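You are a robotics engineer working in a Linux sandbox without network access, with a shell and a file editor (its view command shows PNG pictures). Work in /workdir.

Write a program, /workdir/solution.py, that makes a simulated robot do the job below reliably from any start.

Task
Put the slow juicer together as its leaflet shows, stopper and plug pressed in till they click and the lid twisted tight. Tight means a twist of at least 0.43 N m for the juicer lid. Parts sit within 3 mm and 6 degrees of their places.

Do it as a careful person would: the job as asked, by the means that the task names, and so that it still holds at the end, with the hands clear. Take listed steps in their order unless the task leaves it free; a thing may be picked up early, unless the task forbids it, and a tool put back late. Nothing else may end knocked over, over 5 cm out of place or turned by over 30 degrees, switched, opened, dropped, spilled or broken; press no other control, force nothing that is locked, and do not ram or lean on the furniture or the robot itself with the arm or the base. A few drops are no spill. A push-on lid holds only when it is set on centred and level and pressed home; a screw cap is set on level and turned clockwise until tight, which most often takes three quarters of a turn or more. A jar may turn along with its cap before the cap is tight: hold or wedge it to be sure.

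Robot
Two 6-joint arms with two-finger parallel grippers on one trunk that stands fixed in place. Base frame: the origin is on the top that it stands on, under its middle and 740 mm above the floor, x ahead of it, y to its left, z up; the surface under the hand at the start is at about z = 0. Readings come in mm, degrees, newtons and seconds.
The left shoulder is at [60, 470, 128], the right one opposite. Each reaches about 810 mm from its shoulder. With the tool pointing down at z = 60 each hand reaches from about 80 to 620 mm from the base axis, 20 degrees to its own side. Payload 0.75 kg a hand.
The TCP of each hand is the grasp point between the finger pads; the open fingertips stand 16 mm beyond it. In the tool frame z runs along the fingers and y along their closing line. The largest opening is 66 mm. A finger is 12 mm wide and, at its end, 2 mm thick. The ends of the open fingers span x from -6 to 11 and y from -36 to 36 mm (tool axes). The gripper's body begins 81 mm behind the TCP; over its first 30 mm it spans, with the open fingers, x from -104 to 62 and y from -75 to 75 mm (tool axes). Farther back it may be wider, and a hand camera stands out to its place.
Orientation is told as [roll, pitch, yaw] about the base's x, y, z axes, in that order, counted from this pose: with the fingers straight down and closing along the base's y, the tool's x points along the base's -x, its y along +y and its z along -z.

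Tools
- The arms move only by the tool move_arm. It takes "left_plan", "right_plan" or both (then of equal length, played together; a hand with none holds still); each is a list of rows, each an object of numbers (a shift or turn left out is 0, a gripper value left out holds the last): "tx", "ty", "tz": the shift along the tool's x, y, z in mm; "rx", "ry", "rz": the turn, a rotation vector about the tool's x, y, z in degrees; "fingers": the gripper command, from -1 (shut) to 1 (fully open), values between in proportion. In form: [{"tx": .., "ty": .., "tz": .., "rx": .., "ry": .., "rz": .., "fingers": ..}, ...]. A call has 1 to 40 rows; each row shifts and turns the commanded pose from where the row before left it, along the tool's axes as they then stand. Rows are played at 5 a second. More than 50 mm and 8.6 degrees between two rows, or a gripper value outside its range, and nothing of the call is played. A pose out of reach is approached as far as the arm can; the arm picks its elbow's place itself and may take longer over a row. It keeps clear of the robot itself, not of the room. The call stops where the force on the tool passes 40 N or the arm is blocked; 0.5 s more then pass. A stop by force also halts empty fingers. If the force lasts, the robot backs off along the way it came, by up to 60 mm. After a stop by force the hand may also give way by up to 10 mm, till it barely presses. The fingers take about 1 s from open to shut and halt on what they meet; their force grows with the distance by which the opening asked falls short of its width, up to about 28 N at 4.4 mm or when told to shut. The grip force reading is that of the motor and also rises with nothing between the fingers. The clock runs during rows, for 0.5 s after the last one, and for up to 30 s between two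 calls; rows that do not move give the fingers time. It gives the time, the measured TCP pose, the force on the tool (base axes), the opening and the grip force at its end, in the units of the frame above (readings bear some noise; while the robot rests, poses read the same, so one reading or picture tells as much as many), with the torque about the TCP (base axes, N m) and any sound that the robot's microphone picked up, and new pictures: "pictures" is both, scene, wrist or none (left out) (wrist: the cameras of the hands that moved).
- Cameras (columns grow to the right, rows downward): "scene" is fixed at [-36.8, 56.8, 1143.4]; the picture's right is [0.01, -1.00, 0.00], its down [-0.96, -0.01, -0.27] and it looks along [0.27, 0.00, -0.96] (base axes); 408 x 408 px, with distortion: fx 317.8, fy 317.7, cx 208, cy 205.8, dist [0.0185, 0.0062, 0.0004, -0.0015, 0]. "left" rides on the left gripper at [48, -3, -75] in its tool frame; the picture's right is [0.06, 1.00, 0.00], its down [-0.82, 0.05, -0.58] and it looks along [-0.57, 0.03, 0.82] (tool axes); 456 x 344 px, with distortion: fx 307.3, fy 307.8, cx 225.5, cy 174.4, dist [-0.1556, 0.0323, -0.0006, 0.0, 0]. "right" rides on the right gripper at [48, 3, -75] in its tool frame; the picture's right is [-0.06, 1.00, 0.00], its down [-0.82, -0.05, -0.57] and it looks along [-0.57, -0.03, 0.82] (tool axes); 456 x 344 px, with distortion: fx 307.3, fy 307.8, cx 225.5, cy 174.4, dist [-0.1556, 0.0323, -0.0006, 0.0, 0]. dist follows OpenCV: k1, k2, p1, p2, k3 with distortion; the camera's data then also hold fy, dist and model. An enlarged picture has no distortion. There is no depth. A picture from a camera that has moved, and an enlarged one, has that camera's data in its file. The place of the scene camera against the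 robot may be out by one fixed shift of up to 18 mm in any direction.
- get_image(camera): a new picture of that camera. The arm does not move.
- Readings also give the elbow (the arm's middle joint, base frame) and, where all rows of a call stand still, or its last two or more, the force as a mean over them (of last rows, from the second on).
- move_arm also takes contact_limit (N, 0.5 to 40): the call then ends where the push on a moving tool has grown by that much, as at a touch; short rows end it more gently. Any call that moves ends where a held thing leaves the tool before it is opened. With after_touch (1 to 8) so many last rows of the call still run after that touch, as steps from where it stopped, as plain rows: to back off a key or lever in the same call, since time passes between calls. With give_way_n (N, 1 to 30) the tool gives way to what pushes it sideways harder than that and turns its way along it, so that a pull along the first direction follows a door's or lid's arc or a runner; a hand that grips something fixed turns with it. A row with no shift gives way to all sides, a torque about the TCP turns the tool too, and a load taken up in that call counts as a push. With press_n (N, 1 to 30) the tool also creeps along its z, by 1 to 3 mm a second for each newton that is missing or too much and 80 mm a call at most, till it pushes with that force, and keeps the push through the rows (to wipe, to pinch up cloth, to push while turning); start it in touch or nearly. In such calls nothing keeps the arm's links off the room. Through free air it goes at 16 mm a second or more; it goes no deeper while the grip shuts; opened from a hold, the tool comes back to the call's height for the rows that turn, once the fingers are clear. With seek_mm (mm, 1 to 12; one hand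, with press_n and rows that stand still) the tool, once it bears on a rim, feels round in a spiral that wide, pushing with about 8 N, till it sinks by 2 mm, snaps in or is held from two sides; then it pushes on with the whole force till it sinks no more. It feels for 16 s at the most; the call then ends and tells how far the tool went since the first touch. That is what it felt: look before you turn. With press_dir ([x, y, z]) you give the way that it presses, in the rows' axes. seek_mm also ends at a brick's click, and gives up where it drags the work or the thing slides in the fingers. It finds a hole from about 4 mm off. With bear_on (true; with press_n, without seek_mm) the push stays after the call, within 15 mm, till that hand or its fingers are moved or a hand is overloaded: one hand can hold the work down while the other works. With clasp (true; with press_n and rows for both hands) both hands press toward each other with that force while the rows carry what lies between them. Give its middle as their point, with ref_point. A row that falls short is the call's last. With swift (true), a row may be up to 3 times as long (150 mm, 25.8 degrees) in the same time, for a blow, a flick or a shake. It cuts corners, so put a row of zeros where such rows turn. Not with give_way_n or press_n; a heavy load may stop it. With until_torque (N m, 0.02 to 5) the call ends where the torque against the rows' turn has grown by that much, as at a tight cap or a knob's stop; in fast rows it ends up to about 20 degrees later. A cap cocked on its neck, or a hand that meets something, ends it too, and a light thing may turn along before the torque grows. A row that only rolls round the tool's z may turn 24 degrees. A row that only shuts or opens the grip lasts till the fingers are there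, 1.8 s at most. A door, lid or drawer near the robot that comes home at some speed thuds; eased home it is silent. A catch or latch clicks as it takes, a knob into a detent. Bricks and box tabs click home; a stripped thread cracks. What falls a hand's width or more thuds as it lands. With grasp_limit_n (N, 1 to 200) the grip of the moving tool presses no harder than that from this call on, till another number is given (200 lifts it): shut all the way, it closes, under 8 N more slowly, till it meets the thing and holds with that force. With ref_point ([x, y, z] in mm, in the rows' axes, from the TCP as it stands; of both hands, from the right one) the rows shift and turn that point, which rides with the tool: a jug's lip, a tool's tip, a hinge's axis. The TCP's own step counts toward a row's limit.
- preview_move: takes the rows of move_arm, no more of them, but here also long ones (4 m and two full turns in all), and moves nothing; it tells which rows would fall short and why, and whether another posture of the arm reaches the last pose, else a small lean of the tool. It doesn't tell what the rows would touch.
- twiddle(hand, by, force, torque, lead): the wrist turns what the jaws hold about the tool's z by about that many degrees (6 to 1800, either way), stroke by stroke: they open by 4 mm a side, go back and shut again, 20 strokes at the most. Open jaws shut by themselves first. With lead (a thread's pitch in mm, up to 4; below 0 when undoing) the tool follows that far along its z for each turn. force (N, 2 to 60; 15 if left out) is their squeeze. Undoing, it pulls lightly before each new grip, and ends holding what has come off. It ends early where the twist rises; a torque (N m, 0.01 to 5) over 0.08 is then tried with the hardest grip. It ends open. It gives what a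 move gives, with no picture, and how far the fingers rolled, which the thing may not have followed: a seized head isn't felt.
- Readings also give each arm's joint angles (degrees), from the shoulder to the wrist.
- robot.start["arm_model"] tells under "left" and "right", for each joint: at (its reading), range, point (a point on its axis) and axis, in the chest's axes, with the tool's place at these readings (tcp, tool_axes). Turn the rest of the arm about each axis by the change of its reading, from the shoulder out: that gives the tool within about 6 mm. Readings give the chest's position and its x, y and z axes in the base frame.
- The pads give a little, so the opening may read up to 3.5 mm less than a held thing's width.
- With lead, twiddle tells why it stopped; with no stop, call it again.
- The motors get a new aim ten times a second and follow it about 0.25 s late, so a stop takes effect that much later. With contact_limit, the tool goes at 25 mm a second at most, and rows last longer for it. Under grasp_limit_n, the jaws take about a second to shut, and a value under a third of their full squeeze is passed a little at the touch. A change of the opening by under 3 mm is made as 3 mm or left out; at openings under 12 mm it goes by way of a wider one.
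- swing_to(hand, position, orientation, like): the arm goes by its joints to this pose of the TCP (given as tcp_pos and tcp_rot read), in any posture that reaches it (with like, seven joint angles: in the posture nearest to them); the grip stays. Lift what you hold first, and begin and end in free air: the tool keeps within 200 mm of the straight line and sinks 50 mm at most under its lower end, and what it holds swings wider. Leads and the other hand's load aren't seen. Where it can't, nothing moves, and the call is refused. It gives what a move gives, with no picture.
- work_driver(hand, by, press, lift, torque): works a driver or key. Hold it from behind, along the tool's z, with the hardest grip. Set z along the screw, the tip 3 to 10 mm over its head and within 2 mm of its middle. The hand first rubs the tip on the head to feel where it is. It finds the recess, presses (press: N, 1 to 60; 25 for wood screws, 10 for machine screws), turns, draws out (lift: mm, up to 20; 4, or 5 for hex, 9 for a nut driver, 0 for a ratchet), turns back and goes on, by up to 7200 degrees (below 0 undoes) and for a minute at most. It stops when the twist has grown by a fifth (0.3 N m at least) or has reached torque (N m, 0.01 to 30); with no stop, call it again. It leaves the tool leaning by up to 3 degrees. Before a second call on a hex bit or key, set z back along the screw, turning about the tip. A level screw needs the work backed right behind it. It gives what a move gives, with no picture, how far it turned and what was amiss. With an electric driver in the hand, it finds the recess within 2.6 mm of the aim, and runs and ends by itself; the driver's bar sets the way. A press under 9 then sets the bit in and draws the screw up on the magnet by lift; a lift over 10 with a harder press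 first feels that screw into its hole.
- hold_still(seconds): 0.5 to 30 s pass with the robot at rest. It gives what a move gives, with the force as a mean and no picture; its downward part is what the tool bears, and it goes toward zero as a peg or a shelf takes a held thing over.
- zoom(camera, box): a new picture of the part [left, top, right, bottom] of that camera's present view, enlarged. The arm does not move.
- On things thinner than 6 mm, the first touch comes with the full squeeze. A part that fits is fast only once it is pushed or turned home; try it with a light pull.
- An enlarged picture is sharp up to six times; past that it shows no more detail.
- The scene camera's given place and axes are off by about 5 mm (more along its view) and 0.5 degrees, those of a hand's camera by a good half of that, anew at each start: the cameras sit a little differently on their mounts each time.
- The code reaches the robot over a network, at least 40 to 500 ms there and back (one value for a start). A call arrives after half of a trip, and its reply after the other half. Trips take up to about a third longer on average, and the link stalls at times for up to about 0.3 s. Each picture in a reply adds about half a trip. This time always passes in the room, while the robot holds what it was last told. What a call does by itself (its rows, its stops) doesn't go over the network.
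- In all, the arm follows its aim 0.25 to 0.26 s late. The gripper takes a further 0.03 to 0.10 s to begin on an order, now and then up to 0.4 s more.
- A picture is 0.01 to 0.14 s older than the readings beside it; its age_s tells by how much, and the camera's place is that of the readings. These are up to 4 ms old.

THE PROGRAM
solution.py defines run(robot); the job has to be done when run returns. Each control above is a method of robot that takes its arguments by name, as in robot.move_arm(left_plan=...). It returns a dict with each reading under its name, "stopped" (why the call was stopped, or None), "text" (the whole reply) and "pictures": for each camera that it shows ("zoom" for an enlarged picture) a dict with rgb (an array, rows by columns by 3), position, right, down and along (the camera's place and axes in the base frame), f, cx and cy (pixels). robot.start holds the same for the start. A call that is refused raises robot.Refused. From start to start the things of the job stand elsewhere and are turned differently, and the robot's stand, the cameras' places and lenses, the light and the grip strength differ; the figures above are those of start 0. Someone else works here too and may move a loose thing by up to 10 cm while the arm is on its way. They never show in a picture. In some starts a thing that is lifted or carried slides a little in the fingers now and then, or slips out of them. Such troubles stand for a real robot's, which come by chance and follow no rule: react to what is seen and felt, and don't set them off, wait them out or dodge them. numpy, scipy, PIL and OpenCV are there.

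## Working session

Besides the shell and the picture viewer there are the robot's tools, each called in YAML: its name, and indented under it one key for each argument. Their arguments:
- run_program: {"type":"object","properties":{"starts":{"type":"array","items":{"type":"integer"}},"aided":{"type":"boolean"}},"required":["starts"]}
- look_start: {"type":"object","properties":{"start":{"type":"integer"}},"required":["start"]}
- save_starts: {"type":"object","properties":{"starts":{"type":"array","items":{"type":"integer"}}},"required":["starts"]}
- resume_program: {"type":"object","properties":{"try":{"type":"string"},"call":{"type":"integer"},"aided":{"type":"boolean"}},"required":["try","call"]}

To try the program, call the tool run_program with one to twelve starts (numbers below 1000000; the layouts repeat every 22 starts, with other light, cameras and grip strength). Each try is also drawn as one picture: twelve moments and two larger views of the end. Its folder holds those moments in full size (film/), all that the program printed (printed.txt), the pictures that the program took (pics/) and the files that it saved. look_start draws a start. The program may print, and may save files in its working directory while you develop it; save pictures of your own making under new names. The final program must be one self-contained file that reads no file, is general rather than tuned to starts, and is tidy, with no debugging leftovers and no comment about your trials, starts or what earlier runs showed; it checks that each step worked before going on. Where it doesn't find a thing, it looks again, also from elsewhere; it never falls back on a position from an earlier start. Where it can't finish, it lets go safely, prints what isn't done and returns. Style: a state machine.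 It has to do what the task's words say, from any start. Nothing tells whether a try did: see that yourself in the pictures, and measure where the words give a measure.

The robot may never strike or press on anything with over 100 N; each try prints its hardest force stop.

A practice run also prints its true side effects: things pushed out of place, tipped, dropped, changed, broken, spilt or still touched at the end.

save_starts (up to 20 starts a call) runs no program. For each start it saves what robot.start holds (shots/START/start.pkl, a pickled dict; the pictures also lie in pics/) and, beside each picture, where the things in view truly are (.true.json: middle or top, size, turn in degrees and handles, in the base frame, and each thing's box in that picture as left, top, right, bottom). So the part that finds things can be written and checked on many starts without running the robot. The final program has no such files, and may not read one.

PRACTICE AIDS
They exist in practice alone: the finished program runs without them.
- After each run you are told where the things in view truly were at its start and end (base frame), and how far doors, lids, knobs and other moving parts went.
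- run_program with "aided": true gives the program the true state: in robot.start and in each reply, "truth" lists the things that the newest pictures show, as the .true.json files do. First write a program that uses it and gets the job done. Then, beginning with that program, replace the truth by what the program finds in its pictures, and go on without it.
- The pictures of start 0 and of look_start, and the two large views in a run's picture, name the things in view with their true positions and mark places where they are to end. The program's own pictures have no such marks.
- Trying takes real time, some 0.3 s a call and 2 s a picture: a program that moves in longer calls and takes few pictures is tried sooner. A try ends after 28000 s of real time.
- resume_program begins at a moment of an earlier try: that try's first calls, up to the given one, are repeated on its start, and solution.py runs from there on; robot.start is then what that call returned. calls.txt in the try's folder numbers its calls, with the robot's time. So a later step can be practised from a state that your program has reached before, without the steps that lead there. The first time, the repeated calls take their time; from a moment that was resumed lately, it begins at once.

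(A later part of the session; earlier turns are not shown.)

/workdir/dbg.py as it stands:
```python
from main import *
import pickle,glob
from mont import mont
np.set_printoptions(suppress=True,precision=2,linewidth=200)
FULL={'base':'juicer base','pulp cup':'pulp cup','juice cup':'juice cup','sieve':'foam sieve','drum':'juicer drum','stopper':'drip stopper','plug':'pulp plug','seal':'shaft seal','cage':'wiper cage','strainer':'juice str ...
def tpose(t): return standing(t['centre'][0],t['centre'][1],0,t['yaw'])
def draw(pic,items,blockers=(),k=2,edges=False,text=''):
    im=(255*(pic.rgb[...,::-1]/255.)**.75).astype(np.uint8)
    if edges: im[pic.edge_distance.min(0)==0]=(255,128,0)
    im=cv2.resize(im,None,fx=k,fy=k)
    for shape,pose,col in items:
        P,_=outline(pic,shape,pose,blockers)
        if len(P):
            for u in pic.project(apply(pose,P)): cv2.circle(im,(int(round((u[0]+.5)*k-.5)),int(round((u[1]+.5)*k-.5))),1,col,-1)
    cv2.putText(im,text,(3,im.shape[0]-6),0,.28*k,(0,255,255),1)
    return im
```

```bash
cd /workdir; ls; wc -l src/*.py dev.py
```

```text
__pycache__
build.sh
cal1.py
cal2.py
cal3.py
dbg.py
dev.py
edge.py
exp1.py
exp2.py
exp3.py
geo1.py
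geo2.py
geo3.py
geo4.py
geo5.py
kin.py
main.py
mont.py
pics
runs
shots
solution.py
src
start0
t_col.py
t_plan.py
t_route.py
tmp
   96 src/a_maths.py
  191 src/b_shapes.py
  212 src/c_vision.py
  219 src/d_arm.py
  105 src/e_room.py
  177 src/f_parts.py
  310 src/h_job.py
  126 dev.py
 1436 total
```

```bash
cd /workdir; cat src/a_maths.py src/b_shapes.py
```

```text
"""Assembles the slow juicer in the order of its leaflet.

The scene camera finds the parts, the hand cameras calibrate both arms on the
juicer's base, and a state machine then picks, seats and checks one part after
the other. Lengths are in mm and angles in degrees; a pose is a 4x4 matrix.
"""
import itertools
import math
from dataclasses import dataclass, field

import cv2
import numpy as np
from scipy.optimize import least_squares
from scipy.spatial.transform import Rotation

# ---------------------------------------------------------------- poses

UP = np.array([0.0, 0.0, 1.0])
TOOL_DOWN = np.diag([-1.0, 1.0, -1.0, 1.0])


def shift(x=0.0, y=0.0, z=0.0):
    pose = np.eye(4)
    pose[:3, 3] = x, y, z
    return pose


def spin(axis, angle):
    """A turn about the x, y or z axis (0, 1 or 2)."""
    c, s = math.cos(math.radians(angle)), math.sin(math.radians(angle))
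    i, j = (axis + 1) % 3, (axis + 2) % 3
    pose = np.eye(4)
    pose[i, i], pose[i, j], pose[j, i], pose[j, j] = c, -s, s, c
    return pose


def screw(step):
    """The pose of a shift (first three values) and a rotation vector (last three)."""
    pose = shift(*step[:3])
    pose[:3, :3] = cv2.Rodrigues(np.radians(np.asarray(step[3:], float)))[0]
    return pose


def unscrew(pose):
    return np.r_[pose[:3, 3], Rotation.from_matrix(pose[:3, :3]).as_rotvec(degrees=True)]


def inverse(pose):
    back = np.eye(4)
    back[:3, :3] = pose[:3, :3].T
    back[:3, 3] = -back[:3, :3] @ pose[:3, 3]
    return back


def apply(pose, points):
    return np.asarray(points, float) @ pose[:3, :3].T + pose[:3, 3]


def norm(vectors):
    return np.linalg.norm(vectors, axis=-1)


def unit(vectors):
    return vectors / (norm(vectors)[..., None] + 1e-12)


def wrap(angle):
    return (angle + 180.0) % 360.0 - 180.0


def bearing(vector):
    return math.degrees(math.atan2(vector[1], vector[0]))


def tilt(pose):
    return math.degrees(math.acos(min(1.0, max(-1.0, pose[2, 2]))))


def standing(x, y, z=0.0, yaw=0.0):
    return shift(x, y, z) @ spin(2, yaw)


def levelled(pose):
    """The pose after the least turn that makes its z axis upright."""
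    axis = np.cross(pose[:3, 2], UP)
    level = screw(np.r_[0, 0, 0, unit(axis) * tilt(pose)]) @ pose
    level[:3, 3] = pose[:3, 3]
    return level


def between(first, last, share):
    pose = first @ screw(np.r_[0, 0, 0, unscrew(inverse(first) @ last)[3:] * share])
    pose[:3, 3] = first[:3, 3] + share * (last[:3, 3] - first[:3, 3])
    return pose


# ---------------------------------------------------------------- shapes

def circle(radius, z, x=0.0, angles=None):
    """Points and tangents of a level circle."""
    if angles is None:
        angles = np.linspace(0, 360, int(np.clip(radius * 3.2, 40, 110)), endpoint=False)
    c, s = np.cos(np.radians(angles)), np.sin(np.radians(angles))
    return np.c_[x + radius * c, radius * s, z + 0 * c], np.c_[-s, c, 0 * c]


def line(first, last):
    """Points and tangents of a straight edge."""
    first, last = np.array(first, float), np.array(last, float)
    count = max(3, int(norm(last - first) / 3))
    points = first + np.linspace(0.1, 0.9, count)[:, None] * (last - first)
    return points, np.tile(unit(last - first), (count, 1))


class Shape:
    """A turned part: its sections in (radius, height) and the edges that show in a picture."""

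    GRID = 0.25

    def __init__(self, sections, rims, curves=(), clear=False):
        corners = np.concatenate(sections)
        self.radius, self.height = corners.max(axis=0)
        self.bound = math.hypot(self.radius, self.height / 2)
        self.sections, self.clear = sections, clear
        self.keyed = bool(curves)
        body = np.zeros((int(self.height / self.GRID) + 5, int(self.radius / self.GRID) + 5), np.uint8)
        for section in sections:
            cv2.fillPoly(body, [np.round(np.array(section) / self.GRID + [0, 2]).astype(np.int32)], 1)
        self.body = cv2.erode(body, np.ones((3, 3))) > 0
        self.distance = cv2.distanceTransform(1 - np.pad(body, (0, 160)), cv2.DIST_L2, 5) * self.GRID
        edges = [circle(*rim) for rim in rims] + list(curves)
        self.points, self.tangents = (np.concatenate(column) for column in zip(*edges))
        self.skin = self.spread_over_faces(sections)

    @staticmethod
    def spread_over_faces(sections, count=160):
        """Points spread evenly over the surface, where its colour is read."""
        spots = np.concatenate([np.linspace(a, b, 2 + int(2 * math.dist(a, b)))[1:-1]
                                for section in sections
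                                for a, b in zip(section, section[1:] + section[:1])])
        area = np.cumsum(spots[:, 0])
        radius, z = spots[np.searchsorted(area, (np.arange(count) + 0.5) / count * area[-1])].T
        angle = 2.39996 * np.arange(count)
        return np.c_[radius * np.cos(angle), radius * np.sin(angle), z]

    def look_up(self, table, points):
        rows, columns = table.shape
        row = np.clip(points[..., 2] / self.GRID + 2.5, 0, rows - 1).astype(int)
        radius = np.hypot(points[..., 0], points[..., 1])
        return table[row, np.minimum(radius / self.GRID + 0.5, columns - 1).astype(int)]

    def blocks(self, points):
        """Which of these points, in the part's frame, stop a line of sight."""
        return self.look_up(self.body, points) & (not self.clear)

    def gap(self, points, hollow=False):
        """How far these points are from the part's envelope or, where they may enter it, from its walls."""
        gap = cylinder_gap(points, self.radius, 0, self.height)
        return np.maximum(gap, self.look_up(self.distance, points)) if hollow else gap


def cylinder_gap(points, radius, bottom, top):
    side = np.hypot(points[..., 0], points[..., 1]) - radius
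    end = np.maximum(points[..., 2] - top, bottom - points[..., 2])
    return np.hypot(np.maximum(side, 0), np.maximum(end, 0)) + np.minimum(np.maximum(side, end), 0)


def box_gap(points, low, high):
    out = np.maximum(np.array(low, float) - points, points - np.array(high, float))
    return norm(np.maximum(out, 0)) + np.minimum(out.max(axis=-1), 0)


class Base(Shape):
    """The motor base. Its x axis points to the pulp side."""

    TRAY, DECK, ARCS, SHAFT, RING_X = 12.0, 105.0, 113.7, 138.0, 132.0
    OVAL = np.array([86.5, 66.7])

    def __init__(self):
        arc = np.r_[np.arange(21, 165, 3.0), np.arange(198, 340, 3.0)]
        curves = [circle(r, z, 0, arc) for r in (58.7, 64) for z in (self.DECK - 0.3, self.ARCS)]
        for x in (-self.RING_X, self.RING_X):
            curves += [circle(r, z, x, np.arange(0, 360, 5.0)) for r, z in ((39.1, 16.2), (36.5, 16.2), (36.5, 12.4))]
        points, tangents = circle(1, self.TRAY, 0, np.arange(0, 360, 4.0))
        curves.append((points * [*self.OVAL, 1], unit(tangents * [*self.OVAL, 1])))
        super().__init__([[(58.7, 104), (64, 104), (64, self.ARCS), (58.7, self.ARCS)]], (), curves)
        self.skin = np.concatenate([circle(r, self.DECK + 0.5, 0, np.arange(0, 360, 30.0))[0] for r in (25, 45)])
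        self.radius, self.height, self.bound = 180.0, self.SHAFT, 195.0

    def blocks(self, points):
        z = points[..., 2]
        motor = (norm(points[..., :2] / (self.OVAL - 0.3)) < 1) & (z < self.DECK - 0.8) & (z > self.TRAY)
        radius = np.hypot(np.abs(points[..., 0]) - self.RING_X, points[..., 1])
        rings = (np.abs(radius - 37.8) < 1.1) & (z < 16) & (z > self.TRAY)
        shaft = (norm(points[..., :2]) < 6) & (z < self.SHAFT) & (z > self.TRAY)
        return motor | rings | shaft | (self.look_up(self.body, points) & (np.abs(points[..., 1]) > 15))

    def gap(self, points, hollow=False):
        core = points.copy()
        core[..., 0] -= np.clip(core[..., 0], -20, 20)
        return np.minimum.reduce([cylinder_gap(core, 67, 0, self.DECK - 3),
                                  np.maximum(cylinder_gap(points, 64, 0, self.ARCS), 58 - norm(points[..., :2])),
                                  cylinder_gap(points, 7, 0, self.SHAFT),
                                  box_gap(points, (-180, -72, 0), (180, 72, 14))])


class Drum(Shape):
    """The clear drum with its two black spouts. Its x axis points to the pulp side."""

    JUICE_X, PULP_X, SOCKET, FLOOR = -78.0, 80.0, 22.5, 5.0

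    def __init__(self, rims):
        curves = [circle(r, self.SOCKET, x) for x, radii in ((self.JUICE_X, (7.5, 11.25)), (self.PULP_X, (11.5, 15.25)))
                  for r in radii]
        self.spouts = (((-118, -11, 0), (-58, 11, 14)), ((58, -17, 0), (118, 17, 14)))
        for side, half in ((-1, 11), (1, 17)):
            for z in (1.5, 12.5):
                curves += [line((side * 92, y, z), (side * 116, y, z)) for y in (-half, half)]
                curves.append(line((side * 118, 2 - half, z), (side * 118, half - 2, z)))
        super().__init__([[(7.5, 0), (58, 0), (58, 50), (54.2, 50), (54.2, 5), (7.5, 5)]], rims, curves, clear=True)
        self.bound = 122.0

    def blocks(self, points):
        return np.minimum(*(box_gap(points, *spout) for spout in self.spouts)) < -0.6

    def gap(self, points, hollow=False):
        wall = super().gap(points)
        if hollow:
            wall = np.maximum(wall, 54.2 - norm(points[..., :2]))
        return np.minimum.reduce([wall] + [box_gap(points, *spout) for spout in self.spouts])


def bung(head, stem):
    return Shape([[(0, 0), (stem, 0), (stem, 9), (head, 9), (head, 20), (head - 2, 22), (0, 22)]],
                 [(head - 2, 22), (head, 20), (head, 9), (stem, 0)])


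CUP = Shape([[(0, 0), (33, 0), (36, 70), (32.9, 70), (30.3, 3), (0, 3)]],
            [(36, 70), (32.9, 70), (33, 0), (30.3, 3)])
SPOUTS = Drum([])
SHAPES = {
    "base": Base(),
    "pulp cup": CUP,
    "juice cup": CUP,
    "sieve": Shape([[(0, 0), (24.8, 0), (31.4, 14), (37, 14), (37, 24), (30.25, 24), (27.25, 21),
                     (27.25, 13.5), (23, 4), (0, 4)]],
                   [(37, 24), (37, 14), (27.25, 21), (27.25, 13.5), (23, 4), (24.8, 0)]),
    "drum": Drum([(58, 50), (54.2, 50), (58, 0), (54.2, 5), (7.5, 5)]),
    "stopper": bung(10, 6.8),
    "plug": bung(14, 10.8),
    "seal": Shape([[(6.5, 0), (12, 0), (12, 7.5), (10.5, 9), (6.5, 9)]],
                  [(6.5, 9), (12, 7.5), (12, 0), (6.5, 0)]),
    "cage": Shape([[(43, 0), (52.5, 0), (52.5, 8), (43, 8)], [(43, 45.5), (47.5, 45.5), (47.5, 55), (43, 55)]],
                  [(47.5, 55), (43, 55), (47.5, 45.5), (43, 45.5), (52.5, 8), (43, 8), (52.5, 0), (43, 0)]),
    "strainer": Shape([[(12.6, 0), (28.8, 0), (28.8, 5), (27.6, 5), (38.5, 55), (41.5, 55), (41.5, 65), (37, 65),
                        (37, 55), (26, 5), (12.6, 5)]],
                      [(41.5, 65), (37, 65), (41.5, 55), (37, 55), (28.8, 0), (12.6, 5)]),
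    "auger": Shape([[(0, 0), (19, 0), (24, 46), (6.75, 56), (6.75, 68), (0, 69)]],
                   [(6.75, 68), (6.75, 56), (24, 46), (19, 0)]),
    "lid": Shape([[(58.7, 0), (63.5, 0), (63.5, 10), (62.5, 10), (62.5, 36), (21.7, 36), (21.7, 91.5), (18, 91.5),
                   (18, 31.5), (54, 31.5), (54, 10), (58.7, 10)]],
                 [(62.6, 36), (62.6, 10), (63.4, 0), (21.7, 91.2), (18, 91.2), (21.7, 36), (18, 36)], clear=True),
    "hopper": Shape([[(22.5, 0), (26, 0), (26, 12), (48, 24), (48, 35), (43.5, 35), (43.5, 25), (17.7, 15),
                      (17.7, 12), (22.5, 12)]],
                    [(48, 35), (43.5, 35), (48, 24), (43.5, 25), (17.7, 15)]),
    "pusher": Shape([[(0, 0), (16.8, 0), (16.8, 46), (22, 46), (22, 50), (12, 50), (12.3, 77), (10, 80), (0, 80)]],
                    [(10, 80), (12.3, 77), (22, 50), (12, 50), (16.8, 0)]),
}


class Fingers:
    """Both fingers in the tool frame, a little enlarged, as they hide things from the hand's camera."""

    height, bound = 0.0, 95.0

    def __init__(self, opening):
        self.half = opening / 2

    def blocks(self, points):
        depth = 16 - points[..., 2]
        out = np.abs(points[..., 1]) - self.half
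        thick = np.interp(depth, (0, 16, 31, 43, 56), (1.5, 8, 17, 22, 26))
        wide = np.interp(depth, (0, 45, 58), (6, 20, 28))
        return ((depth > -2) & (depth < 75) & (out > 0.1 * depth - 2.5) & (out < thick + 3)
                & (np.abs(points[..., 0] - 2.5) < wide + 2))
```

```bash
cd /workdir; cat src/c_vision.py src/d_arm.py
```

```text
# ---------------------------------------------------------------- pictures

def camera_pose(shot):
    pose = shift(*shot["position"])
    left, _, right = np.linalg.svd(np.array([shot["right"], shot["down"], shot["along"]], float).T)
    pose[:3, :3] = left @ right
    return pose


class Picture:
    """A camera picture with the camera's pose, its edges by direction and its colours."""

    BINS = 12

    def __init__(self, shot, pose=None, blockers=()):
        self.rgb = shot["rgb"]
        self.pose = camera_pose(shot) if pose is None else pose
        self.focal = np.array([shot["f"], shot.get("fy") or shot["f"]], float)
        self.centre = np.array([shot["cx"], shot["cy"]], float)
        self.lens = shot.get("dist")
        self.size = np.array(self.rgb.shape[1::-1])
        self.blockers = list(blockers)
        self.plain = cv2.GaussianBlur(self.rgb.astype(np.float32) / 255, (0, 0), 0.9)
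        self.linear = cv2.GaussianBlur((self.rgb.astype(np.float32) / 255) ** 2, (0, 0), 0.8)
        self.edge_distance = self.find_edges()

    def find_edges(self):
        """For each direction, how far every pixel is from an edge that runs this way."""
        soft = cv2.GaussianBlur(np.sqrt(self.plain + 0.03), (0, 0), 0.7)
        dx, dy = cv2.Sobel(soft, -1, 1, 0), cv2.Sobel(soft, -1, 0, 1)
        xx, xy, yy = (dx * dx).sum(2), (dx * dy).sum(2), (dy * dy).sum(2)
        angle = 0.5 * np.arctan2(2 * xy, xx - yy)
        size = 1000 * np.sqrt((xx + yy + np.hypot(xx - yy, 2 * xy)) / 2)
        floor = float(np.clip(1.8 * np.median(size), 35, 70))
        edges = cv2.Canny((size * np.cos(angle)).astype(np.int16), (size * np.sin(angle)).astype(np.int16),
                          floor, 1.7 * floor, L2gradient=True) > 0
        maps = []
        for k in range(self.BINS):
            along = np.abs((angle / np.pi * self.BINS - k + self.BINS / 2) % self.BINS - self.BINS / 2) < 1.1
            maps.append(cv2.distanceTransform((~(edges & along)).astype(np.uint8), cv2.DIST_L2, 3))
        return np.minimum(np.array(maps), 60).astype(np.float16)

    def project(self, points):
        local = (np.asarray(points, float) - self.pose[:3, 3]) @ self.pose[:3, :3]
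        flat = np.clip(local[..., :2] / np.maximum(local[..., 2:], 1e-3), -1.6, 1.6)
        if self.lens is not None:
            k1, k2, p1, p2, k3 = self.lens
            x, y, rr = flat[..., 0], flat[..., 1], (flat ** 2).sum(-1)
            gain = 1 + rr * (k1 + rr * (k2 + rr * k3))
            flat = np.stack([x * gain + 2 * p1 * x * y + p2 * (rr + 2 * x * x),
                             y * gain + 2 * p2 * x * y + p1 * (rr + 2 * y * y)], -1)
        return flat * self.focal + self.centre

    def normals(self, points, tangents):
        along = unit(self.project(points + 0.1 * tangents) - self.project(points))
        return np.c_[along[:, 1], -along[:, 0]]

    def scale(self, point):
        """Pixels per mm at this point."""
        return self.focal[0] / max(norm(point - self.pose[:3, 3]), 1.0)

    def holds(self, points, margin=4):
        pixels = self.project(points)
        return ((pixels > margin) & (pixels < self.size - 1 - margin)).all(-1)

    def sees(self, points, blockers):
        """Which points lie in the picture with nothing known between them and the camera."""
        seen = self.holds(points)
        rays = self.pose[:3, 3] - points
        length, rays = norm(rays), unit(rays)
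        for shape, pose in [*blockers, *self.blockers]:
            middle = apply(pose, (0, 0, shape.height / 2)) - points
            nearest = (middle * rays).sum(1)
            near = seen & (norm(middle - nearest[:, None] * rays) < shape.bound) & (nearest > -shape.bound)
            if near.any():
                steps = np.maximum(nearest[near] - shape.bound, 0.8)[:, None] + np.arange(0, 2 * shape.bound, 1.5)
                back = np.linalg.inv(pose)
                path = apply(back, points[near])[:, None] + steps[..., None] * (rays[near] @ back[:3, :3].T)[:, None]
                seen[near] = ~(shape.blocks(path) & (steps < length[near, None] - 15)).any(1)
        return seen

    def index(self, pixels):
        column, row = np.moveaxis(np.clip(pixels + 0.5, 0, self.size - 1).astype(np.int32), -1, 0)
        return row, column

    def nearness(self, pixels, normals, tolerance):
        """From 1 on an edge of the right direction down to 0 far from any."""
        bins = np.round(np.arctan2(normals[:, 1], normals[:, 0]) / np.pi * self.BINS).astype(int) % self.BINS
        distance = self.edge_distance[(bins, *self.index(pixels))].astype(np.float32)
        return 1 / (1 + (distance / tolerance) ** 2)

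    def edge_offsets(self, pixels, normals, reach):
        """The way along each normal to the best edge within reach, and whether there is one."""
        steps = np.arange(-reach - 1, reach + 1.01, 0.5)
        spots = (pixels[:, None] + steps[:, None] * normals[:, None]).astype(np.float32)
        profile = cv2.remap(self.linear, spots, None, cv2.INTER_LINEAR, borderMode=cv2.BORDER_REPLICATE)
        slope, steps = norm(profile[:, 2:] - profile[:, :-2]), steps[1:-1]
        contrast = slope / (profile[:, 1:-1].mean(2) + 0.01) ** 0.75
        peaks = np.zeros_like(slope)
        peaks[:, 1:-1] = contrast[:, 1:-1] * ((slope[:, 1:-1] >= slope[:, 2:]) & (slope[:, 1:-1] > slope[:, :-2]))
        best = np.clip(np.argmax(np.sqrt(peaks) * np.exp(-(steps / reach) ** 2), 1), 1, len(steps) - 2)
        each = np.arange(len(pixels))
        before, top, after = (slope[each, best + k] for k in (-1, 0, 1))
        fine = np.clip(0.25 * (before - after) / (before - 2 * top + after - 1e-9), -0.25, 0.25)
        return steps[best] + fine, peaks[each, best] > 0.035


@dataclass
class Fit:
    pose: np.ndarray
    support: float = 0.0
    seen: float = 0.0
    merit: float = -1.0
    information: np.ndarray = None


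def moved(pose, frame, step):
    return frame @ screw(step) @ inverse(frame) @ pose


def pixel_rates(picture, points, frame):
    """Pixels of the points, and how they change with each shift and turn in this frame."""
    pixels = picture.project(points)
    moves = [np.broadcast_to(frame[:3, k], points.shape) for k in range(3)]
    moves += [np.radians(np.cross(frame[:3, k], points - frame[:3, 3])) for k in range(3)]
    return pixels, np.array([(picture.project(points + 0.01 * move) - pixels) / 0.01 for move in moves])


def outline(picture, shape, pose, blockers):
    """The shape's edge points and tangents that show in the picture, in the shape's frame."""
    seen = picture.sees(apply(pose, shape.points), [(shape, pose), *blockers])
    return shape.points[seen], shape.tangents[seen]


def refine(pictures, shape, guess, frame, spread, step, blockers):
    """Least squares on the nearest edges, starting from a step away from the guess."""
    loose = 1 / np.maximum(spread, 1e-3) ** 2
    step = step.copy()
    for reach in (3.5, 2.5, 2, 1.5, 1.5):
        pose = moved(guess, frame, step)
        if reach > 2:
            outlines = [outline(picture, shape, pose, blockers) for picture in pictures]
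        information, pull, hits = np.zeros((6, 6)), np.zeros(6), []
        for picture, (points, tangents) in zip(pictures, outlines):
            if len(points) < 8:
                continue
            points = apply(pose, points)
            normals = picture.normals(points, tangents @ pose[:3, :3].T)
            pixels, rates = pixel_rates(picture, points, frame @ shift(*step[:3]))
            offsets, found = picture.edge_offsets(pixels, normals, reach)
            rates = (rates * normals).sum(2)
            noise = math.hypot(0.3, 0.12 * picture.scale(points.mean(0)))
            weight = found / (1 + (offsets / max(noise, reach / 3.5)) ** 2) / noise ** 2 / 4
            information += (rates * weight) @ rates.T
            pull += (rates * weight) @ offsets
            hits.append(picture.nearness(pixels, normals, 1.0 + noise))
        if not hits:
            return Fit(guess)
        step += np.linalg.solve(information + np.diag(loose), pull - loose * step)
    hits = np.concatenate(hits)
    merit = hits.mean() * len(hits) / (len(hits) + 15) - 0.004 * (loose * step ** 2).sum()
    return Fit(moved(guess, frame, step), float(np.mean(hits > 0.5)), len(hits) / len(shape.points), merit, information)


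def fit(pictures, shape, guess, spread, frame=None, blockers=(), tries=3):
    """The pose near the guess that best explains the pictures' edges.

    spread is the guess's uncertainty: three shifts and three turns in frame (the guess's own if left out).
    """
    frame = guess if frame is None else frame
    spread = np.array(spread, float)
    random = np.random.default_rng(0)
    views = []
    for picture in pictures:
        points, tangents = outline(picture, shape, guess, blockers)
        if len(points) >= 8:
            every = 1 + len(points) // 130
            points = apply(guess, points[::every])
            views.append((picture, picture.normals(points, tangents[::every] @ guess[:3, :3].T),
                          *pixel_rates(picture, points, frame)))
    if not views:
        return Fit(guess)
    across = np.concatenate([(rates * normals).sum(2) for _, normals, _, rates in views], 1)
    metric = across @ across.T / across.shape[1]

    def scores(steps, tolerance):
        near = [picture.nearness(pixels + np.tensordot(steps, rates, 1), normals, tolerance)
                for picture, normals, pixels, rates in views]
        return np.concatenate(near, 1).mean(1) - 0.004 * ((steps / np.maximum(spread, 1e-3)) ** 2).sum(1)

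    def apart(steps, step):
        return np.sqrt((((steps - step) @ metric) * (steps - step)).sum(-1))

    width = math.sqrt(np.diag(metric) @ spread ** 2)
    steps = random.normal(size=(6000, 6)) * spread * 1.2
    steps[0] = 0
    tolerance = max(1.5, width / 7)
    while True:
        ranked, leaders = steps[np.argsort(-scores(steps, tolerance))[:600]], []
        while len(ranked) and len(leaders) < (12 if tolerance > 1.5 else tries):
            leaders.append(ranked[0])
            ranked = ranked[apart(ranked, ranked[0]) > 1.2 * tolerance]
        if tolerance <= 1.5:
            break
        scatter = np.linalg.inv(metric / (0.8 * tolerance) ** 2 + np.diag(2 / np.maximum(spread, 1e-4) ** 2))
        jitter = random.normal(size=(200, 6)) @ np.linalg.cholesky(scatter).T
        steps = (np.array(leaders)[:, None] + jitter).reshape(-1, 6)
        tolerance = max(1.5, tolerance * 0.6)
    return max((refine(pictures, shape, guess, frame, spread, step, blockers) for step in leaders),
               key=lambda found: found.merit)


# ---------------------------------------------------------------- arms

class Trouble(Exception):
    """A step did not work; the state machine decides what follows."""


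JOINT_AXES = (2, 1, 1, 2, 1, 2)
LINKS = (shift(), shift(), shift(60, 0, 300), shift(0, 0, 300), shift(), shift())
HAND = 199.7
LOWEST = np.array([-170, -98, 14, -100, 14, -168.0])
HIGHEST = np.array([170, 65, 168, 100, 122, 168.0])
STIFFNESS = np.radians([43, 265, 227, 10.4, 37, 10.4]) * 1000    # N mm per degree
FINGERTIPS = np.array([2.5, 0.0, 16.0])
ROW_KEYS = ("tx", "ty", "tz", "rx", "ry", "rz")


def chain(joints):
    """The frames of the six joints and of the tool, from the shoulder."""
    frames = [np.eye(4)]
    for link, axis, angle in zip(LINKS, JOINT_AXES, joints):
        frames.append(frames[-1] @ link @ spin(axis, angle))
    return frames[1:] + [frames[-1] @ shift(0, 0, HAND)]


def solve(pose):
    """The elbow-up joint angles for a tool pose from the shoulder; a pose too far away stretches the arm."""
    x, y, z = pose[:3, 3] - HAND * pose[:3, 2]
    reach, upper = math.hypot(x, y), math.hypot(60, 300)
    span = max(math.hypot(reach, z), 10.0)
    fold = math.acos(min(1.0, (upper ** 2 + span ** 2 - 300 ** 2) / (2 * upper * span)))
    rise = math.atan2(reach, z) - fold
    forearm = math.degrees(math.atan2(reach - upper * math.sin(rise), z - upper * math.cos(rise)))
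    waist, shoulder = bearing((x, y)), math.degrees(rise - math.atan2(60, 300))
    wrist = (spin(2, waist) @ spin(1, forearm)).T @ pose
    return np.array([waist, shoulder, forearm - shoulder, bearing(wrist[:2, 2]), tilt(wrist),
                     bearing((-wrist[2, 0], wrist[2, 1]))])


class Arm:
    """One arm: its calibrated kinematics, and moves that allow for the sag and friction of its joints."""

    def __init__(self, robot, side):
        self.robot, self.side = robot, side
        self.outward = 1 if side == "left" else -1
        self.shoulder = shift(60, 470 * self.outward, 128)
        self.sounds = ""
        self.calibrate(np.zeros(18))
        self.note(robot.start)
        self.mount = inverse(self.reading) @ camera_pose(robot.start["pictures"][side])
        self.lose_track()

    def calibrate(self, errors):
        """Takes the errors of the six joints, of the arm's stand and of the camera's mount."""
        self.errors = np.array(errors)
        self.stand = self.shoulder @ screw(errors[6:12])
        self.mount_error = screw(errors[12:])

    def note(self, reply):
        turn = Rotation.from_euler("xyz", reply[f"{self.side}_tcp_rot"], degrees=True).as_rotvec(degrees=True)
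        self.reading = screw(np.r_[reply[f"{self.side}_tcp_pos"], turn]) @ TOOL_DOWN
        self.joints = solve(inverse(self.shoulder) @ self.reading)
        self.opening = reply[f"{self.side}_opening"]
        self.sounds += str(reply.get("heard") or "")
        self.reply = reply

    def frames(self, joints):
        return [self.stand @ frame for frame in chain(joints + self.errors[:6])]

    def tool(self, joints=None):
        return self.stand @ chain((self.joints if joints is None else joints) + self.errors[:6])[-1]

    def camera(self, joints=None):
        return self.tool(joints) @ self.mount @ self.mount_error

    def reach(self, pose, spare=0.0):
        """The joint readings at which the tool truly has this pose, or None."""
        joints = solve(inverse(self.stand) @ pose) - self.errors[:6]
        return joints if ((joints > LOWEST + spare) & (joints < HIGHEST - spare)).all() else None

    def look(self):
        shot = self.robot.get_image(camera=self.side)["pictures"][self.side]
        return Picture(shot, self.camera(), [(Fingers(self.opening), self.tool())])

    @staticmethod
    def trailing(joints):
        """How far each joint rests from its command through weight, and through friction against its motion."""
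        reach = norm(chain(joints)[3][:2, 3])
        return (np.array([0, 0.65 - 0.0036 * reach, -0.1, 0, 0, 0]),
                np.array([0.13, 0.45 + 0.0014 * reach, 0.45, 0.1, 0.2, 0.1]))

    def order(self, joints):
        """The pose to command so that the joints come to rest at these readings."""
        sag, friction = self.trailing(joints)
        return self.shoulder @ chain(joints + sag + friction * self.slack + self.trim)[-1]

    def pushing(self, point):
        """The force with which the shoulder, beyond its friction, pushes down at a point that rides with the tool."""
        lead = self.aim + self.trim - self.joints + self.trailing(self.aim)[1] * (self.slack - 1)
        return lead[1] * STIFFNESS[1] / norm((apply(self.tool(), point) - self.stand[:3, 3])[:2])

    def lose_track(self):
        self.aim, self.slack, self.trim = self.joints, np.zeros(6), np.zeros(6)
        self.command, self.exact = self.reading, False

    def synchronise(self):
        """Makes the commanded pose known again, after a call that has changed it by itself."""
        self.lose_track()
        pose = self.order(self.aim)
        turn = Rotation.from_matrix((pose @ TOOL_DOWN)[:3, :3]).as_euler("xyz", degrees=True)
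        self.note(self.robot.swing_to(hand=self.side, position=pose[:3, 3].tolist(), orientation=turn.tolist(),
                                      like=list(self.reply[f"{self.side}_joint angles"])))
        self.command, self.exact = pose, True

    def play(self, rows, **options):
        for first in range(0, len(rows), 40):
            self.note(self.robot.move_arm(**{f"{self.side}_plan": rows[first:first + 40]}, **options))
            if self.reply["stopped"]:
                self.lose_track()
                raise Trouble(f"the {self.side} arm {self.reply['stopped']}")

    def rows(self, path):
        """One row or more for each of these joint readings."""
        rows = []
        for joints in path:
            self.slack = np.clip(self.slack + (joints - self.aim) / (0.06, 0.5, 0.2, 0.2, 0.2, 0.2), -1, 1)
            self.aim, first, last = joints, self.command, self.order(joints)
            step = unscrew(inverse(first) @ last)
            count = 1 + int(max(norm(step[:3]) / 48, norm(step[3:]) / 8.3))
            for k in range(count):
                pose = between(first, last, (k + 1) / count)
                rows.append(dict(zip(ROW_KEYS, unscrew(inverse(self.command) @ pose).tolist())))
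                self.command = pose
        return rows

    def follow(self, path, opening=None):
        rows = self.rows(path) + [{}]
        if opening is not None:
            rows[0]["fingers"] = opening / 33 - 1
        self.play(rows)

    def slide(self, pose, step=12.0, opening=None):
        """Moves straight to a pose, in rows of so many mm."""
        if self.reach(pose, -4) is None:
            raise Trouble(f"the {self.side} arm does not reach there")
        first = self.tool(self.aim)
        way = unscrew(inverse(first) @ pose)
        count = 1 + int(max(norm(way[:3]), 4 * norm(way[3:])) / step)
        self.follow([solve(inverse(self.stand) @ between(first, pose, (k + 1) / count)) - self.errors[:6]
                     for k in range(count)], opening)

    def correct(self, pose):
        """Slides to a pose from where the tool really is, so that the joints' trailing so far is made up for."""
        self.trim += self.aim - self.joints
        self.aim = self.joints
        self.slide(pose, 4)

    def miss(self, pose, point):
        """The way from a point that rides with the tool to its place at this pose."""
        return apply(pose, point) - apply(self.tool(), point)

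    def nudge(self, point, miss):
        """Adds a small level correction by the waist and wrist, whose friction is least."""
        share = np.array([1, 0, 0, 0.5, 1, 0])
        rates = np.array([self.miss(self.tool(self.joints + step), point) for step in np.diag(share)])[:, :2]
        step = 0.8 * share * (rates @ np.linalg.solve(rates.T @ rates + 0.3 * np.eye(2), miss[:2]))
        self.slack = np.clip(self.slack + step / (0.08, 1, 1, 0.3, 0.3, 1), -1, 1)
        self.trim += step

    def settle(self, pose, point, tolerance=0.5):
        """Brings a point that rides with the tool straight over or under its place at this pose."""
        for _ in range(7):
            if norm(self.miss(pose, point)[:2]) < tolerance:
                break
            self.nudge(point, self.miss(pose, point))
            self.follow([self.aim])

    def sink(self, pose, point, stride=3.5, force=6.0):
        """Lowers the tool to a pose in short steps, or till it bears with this force; returns the height left."""
        steered = np.zeros(2)
        for _ in range(40):
            miss = self.miss(pose, point)
            if miss[2] > -0.7:
                break
            wanted = steered + miss[:2]
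            wanted *= 5 / max(5.0, norm(wanted))
            self.nudge(point, wanted - steered)
            steered, step = wanted, min(stride, max(1.5, 0.3 - miss[2]))
            self.slide(shift(0, 0, (apply(self.tool(self.aim), point) - apply(pose, point))[2] - step) @ pose, 2.5)
            if self.pushing(point) > force and self.miss(pose, point)[2] - miss[2] < 0.4 * step:
                break
        return -self.miss(pose, point)[2]

    def come_down(self, pose, point, clear, tolerance, stride=3.5):
        """From at least 11 mm higher, lines up at a clear height above a pose and sinks; returns the height left."""
        self.correct(shift(0, 0, clear + 7) @ pose)
        self.sink(shift(0, 0, clear) @ pose, point)
        self.settle(pose, point, tolerance)
        return self.sink(pose, point, stride)

    def rise(self, height):
        self.aim, self.trim = self.joints, np.zeros(6)
        self.slide(shift(0, 0, height) @ self.tool(), 5)

    def bear_down(self, point, force, turn=0.0):
        """Pushes straight down at a point that rides with the tool, and turns about it; returns how far it sank."""
        spot = apply(self.tool(), point)
        aim = self.reach(standing(*spot, turn) @ shift(*-spot) @ self.tool(), -4)
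        if aim is None:
            raise Trouble(f"the {self.side} arm does not reach there")
        self.trim = np.array([frame[:3, axis] @ np.cross(spot - frame[:3, 3], -force * UP)
                              for frame, axis in zip(self.frames(aim), JOINT_AXES)]) / STIFFNESS
        self.aim, self.slack = aim, np.clip(self.trim / 0.2, -1, 1)
        self.play(self.rows([aim]) + [{}, {}])
        return spot[2] - apply(self.tool(), point)[2]

    def grip(self, opening, force=200):
        """Sets the fingers to an opening, or shuts them with a limited force."""
        self.play([{"fingers": opening / 33 - 1}, {}], grasp_limit_n=force)
```

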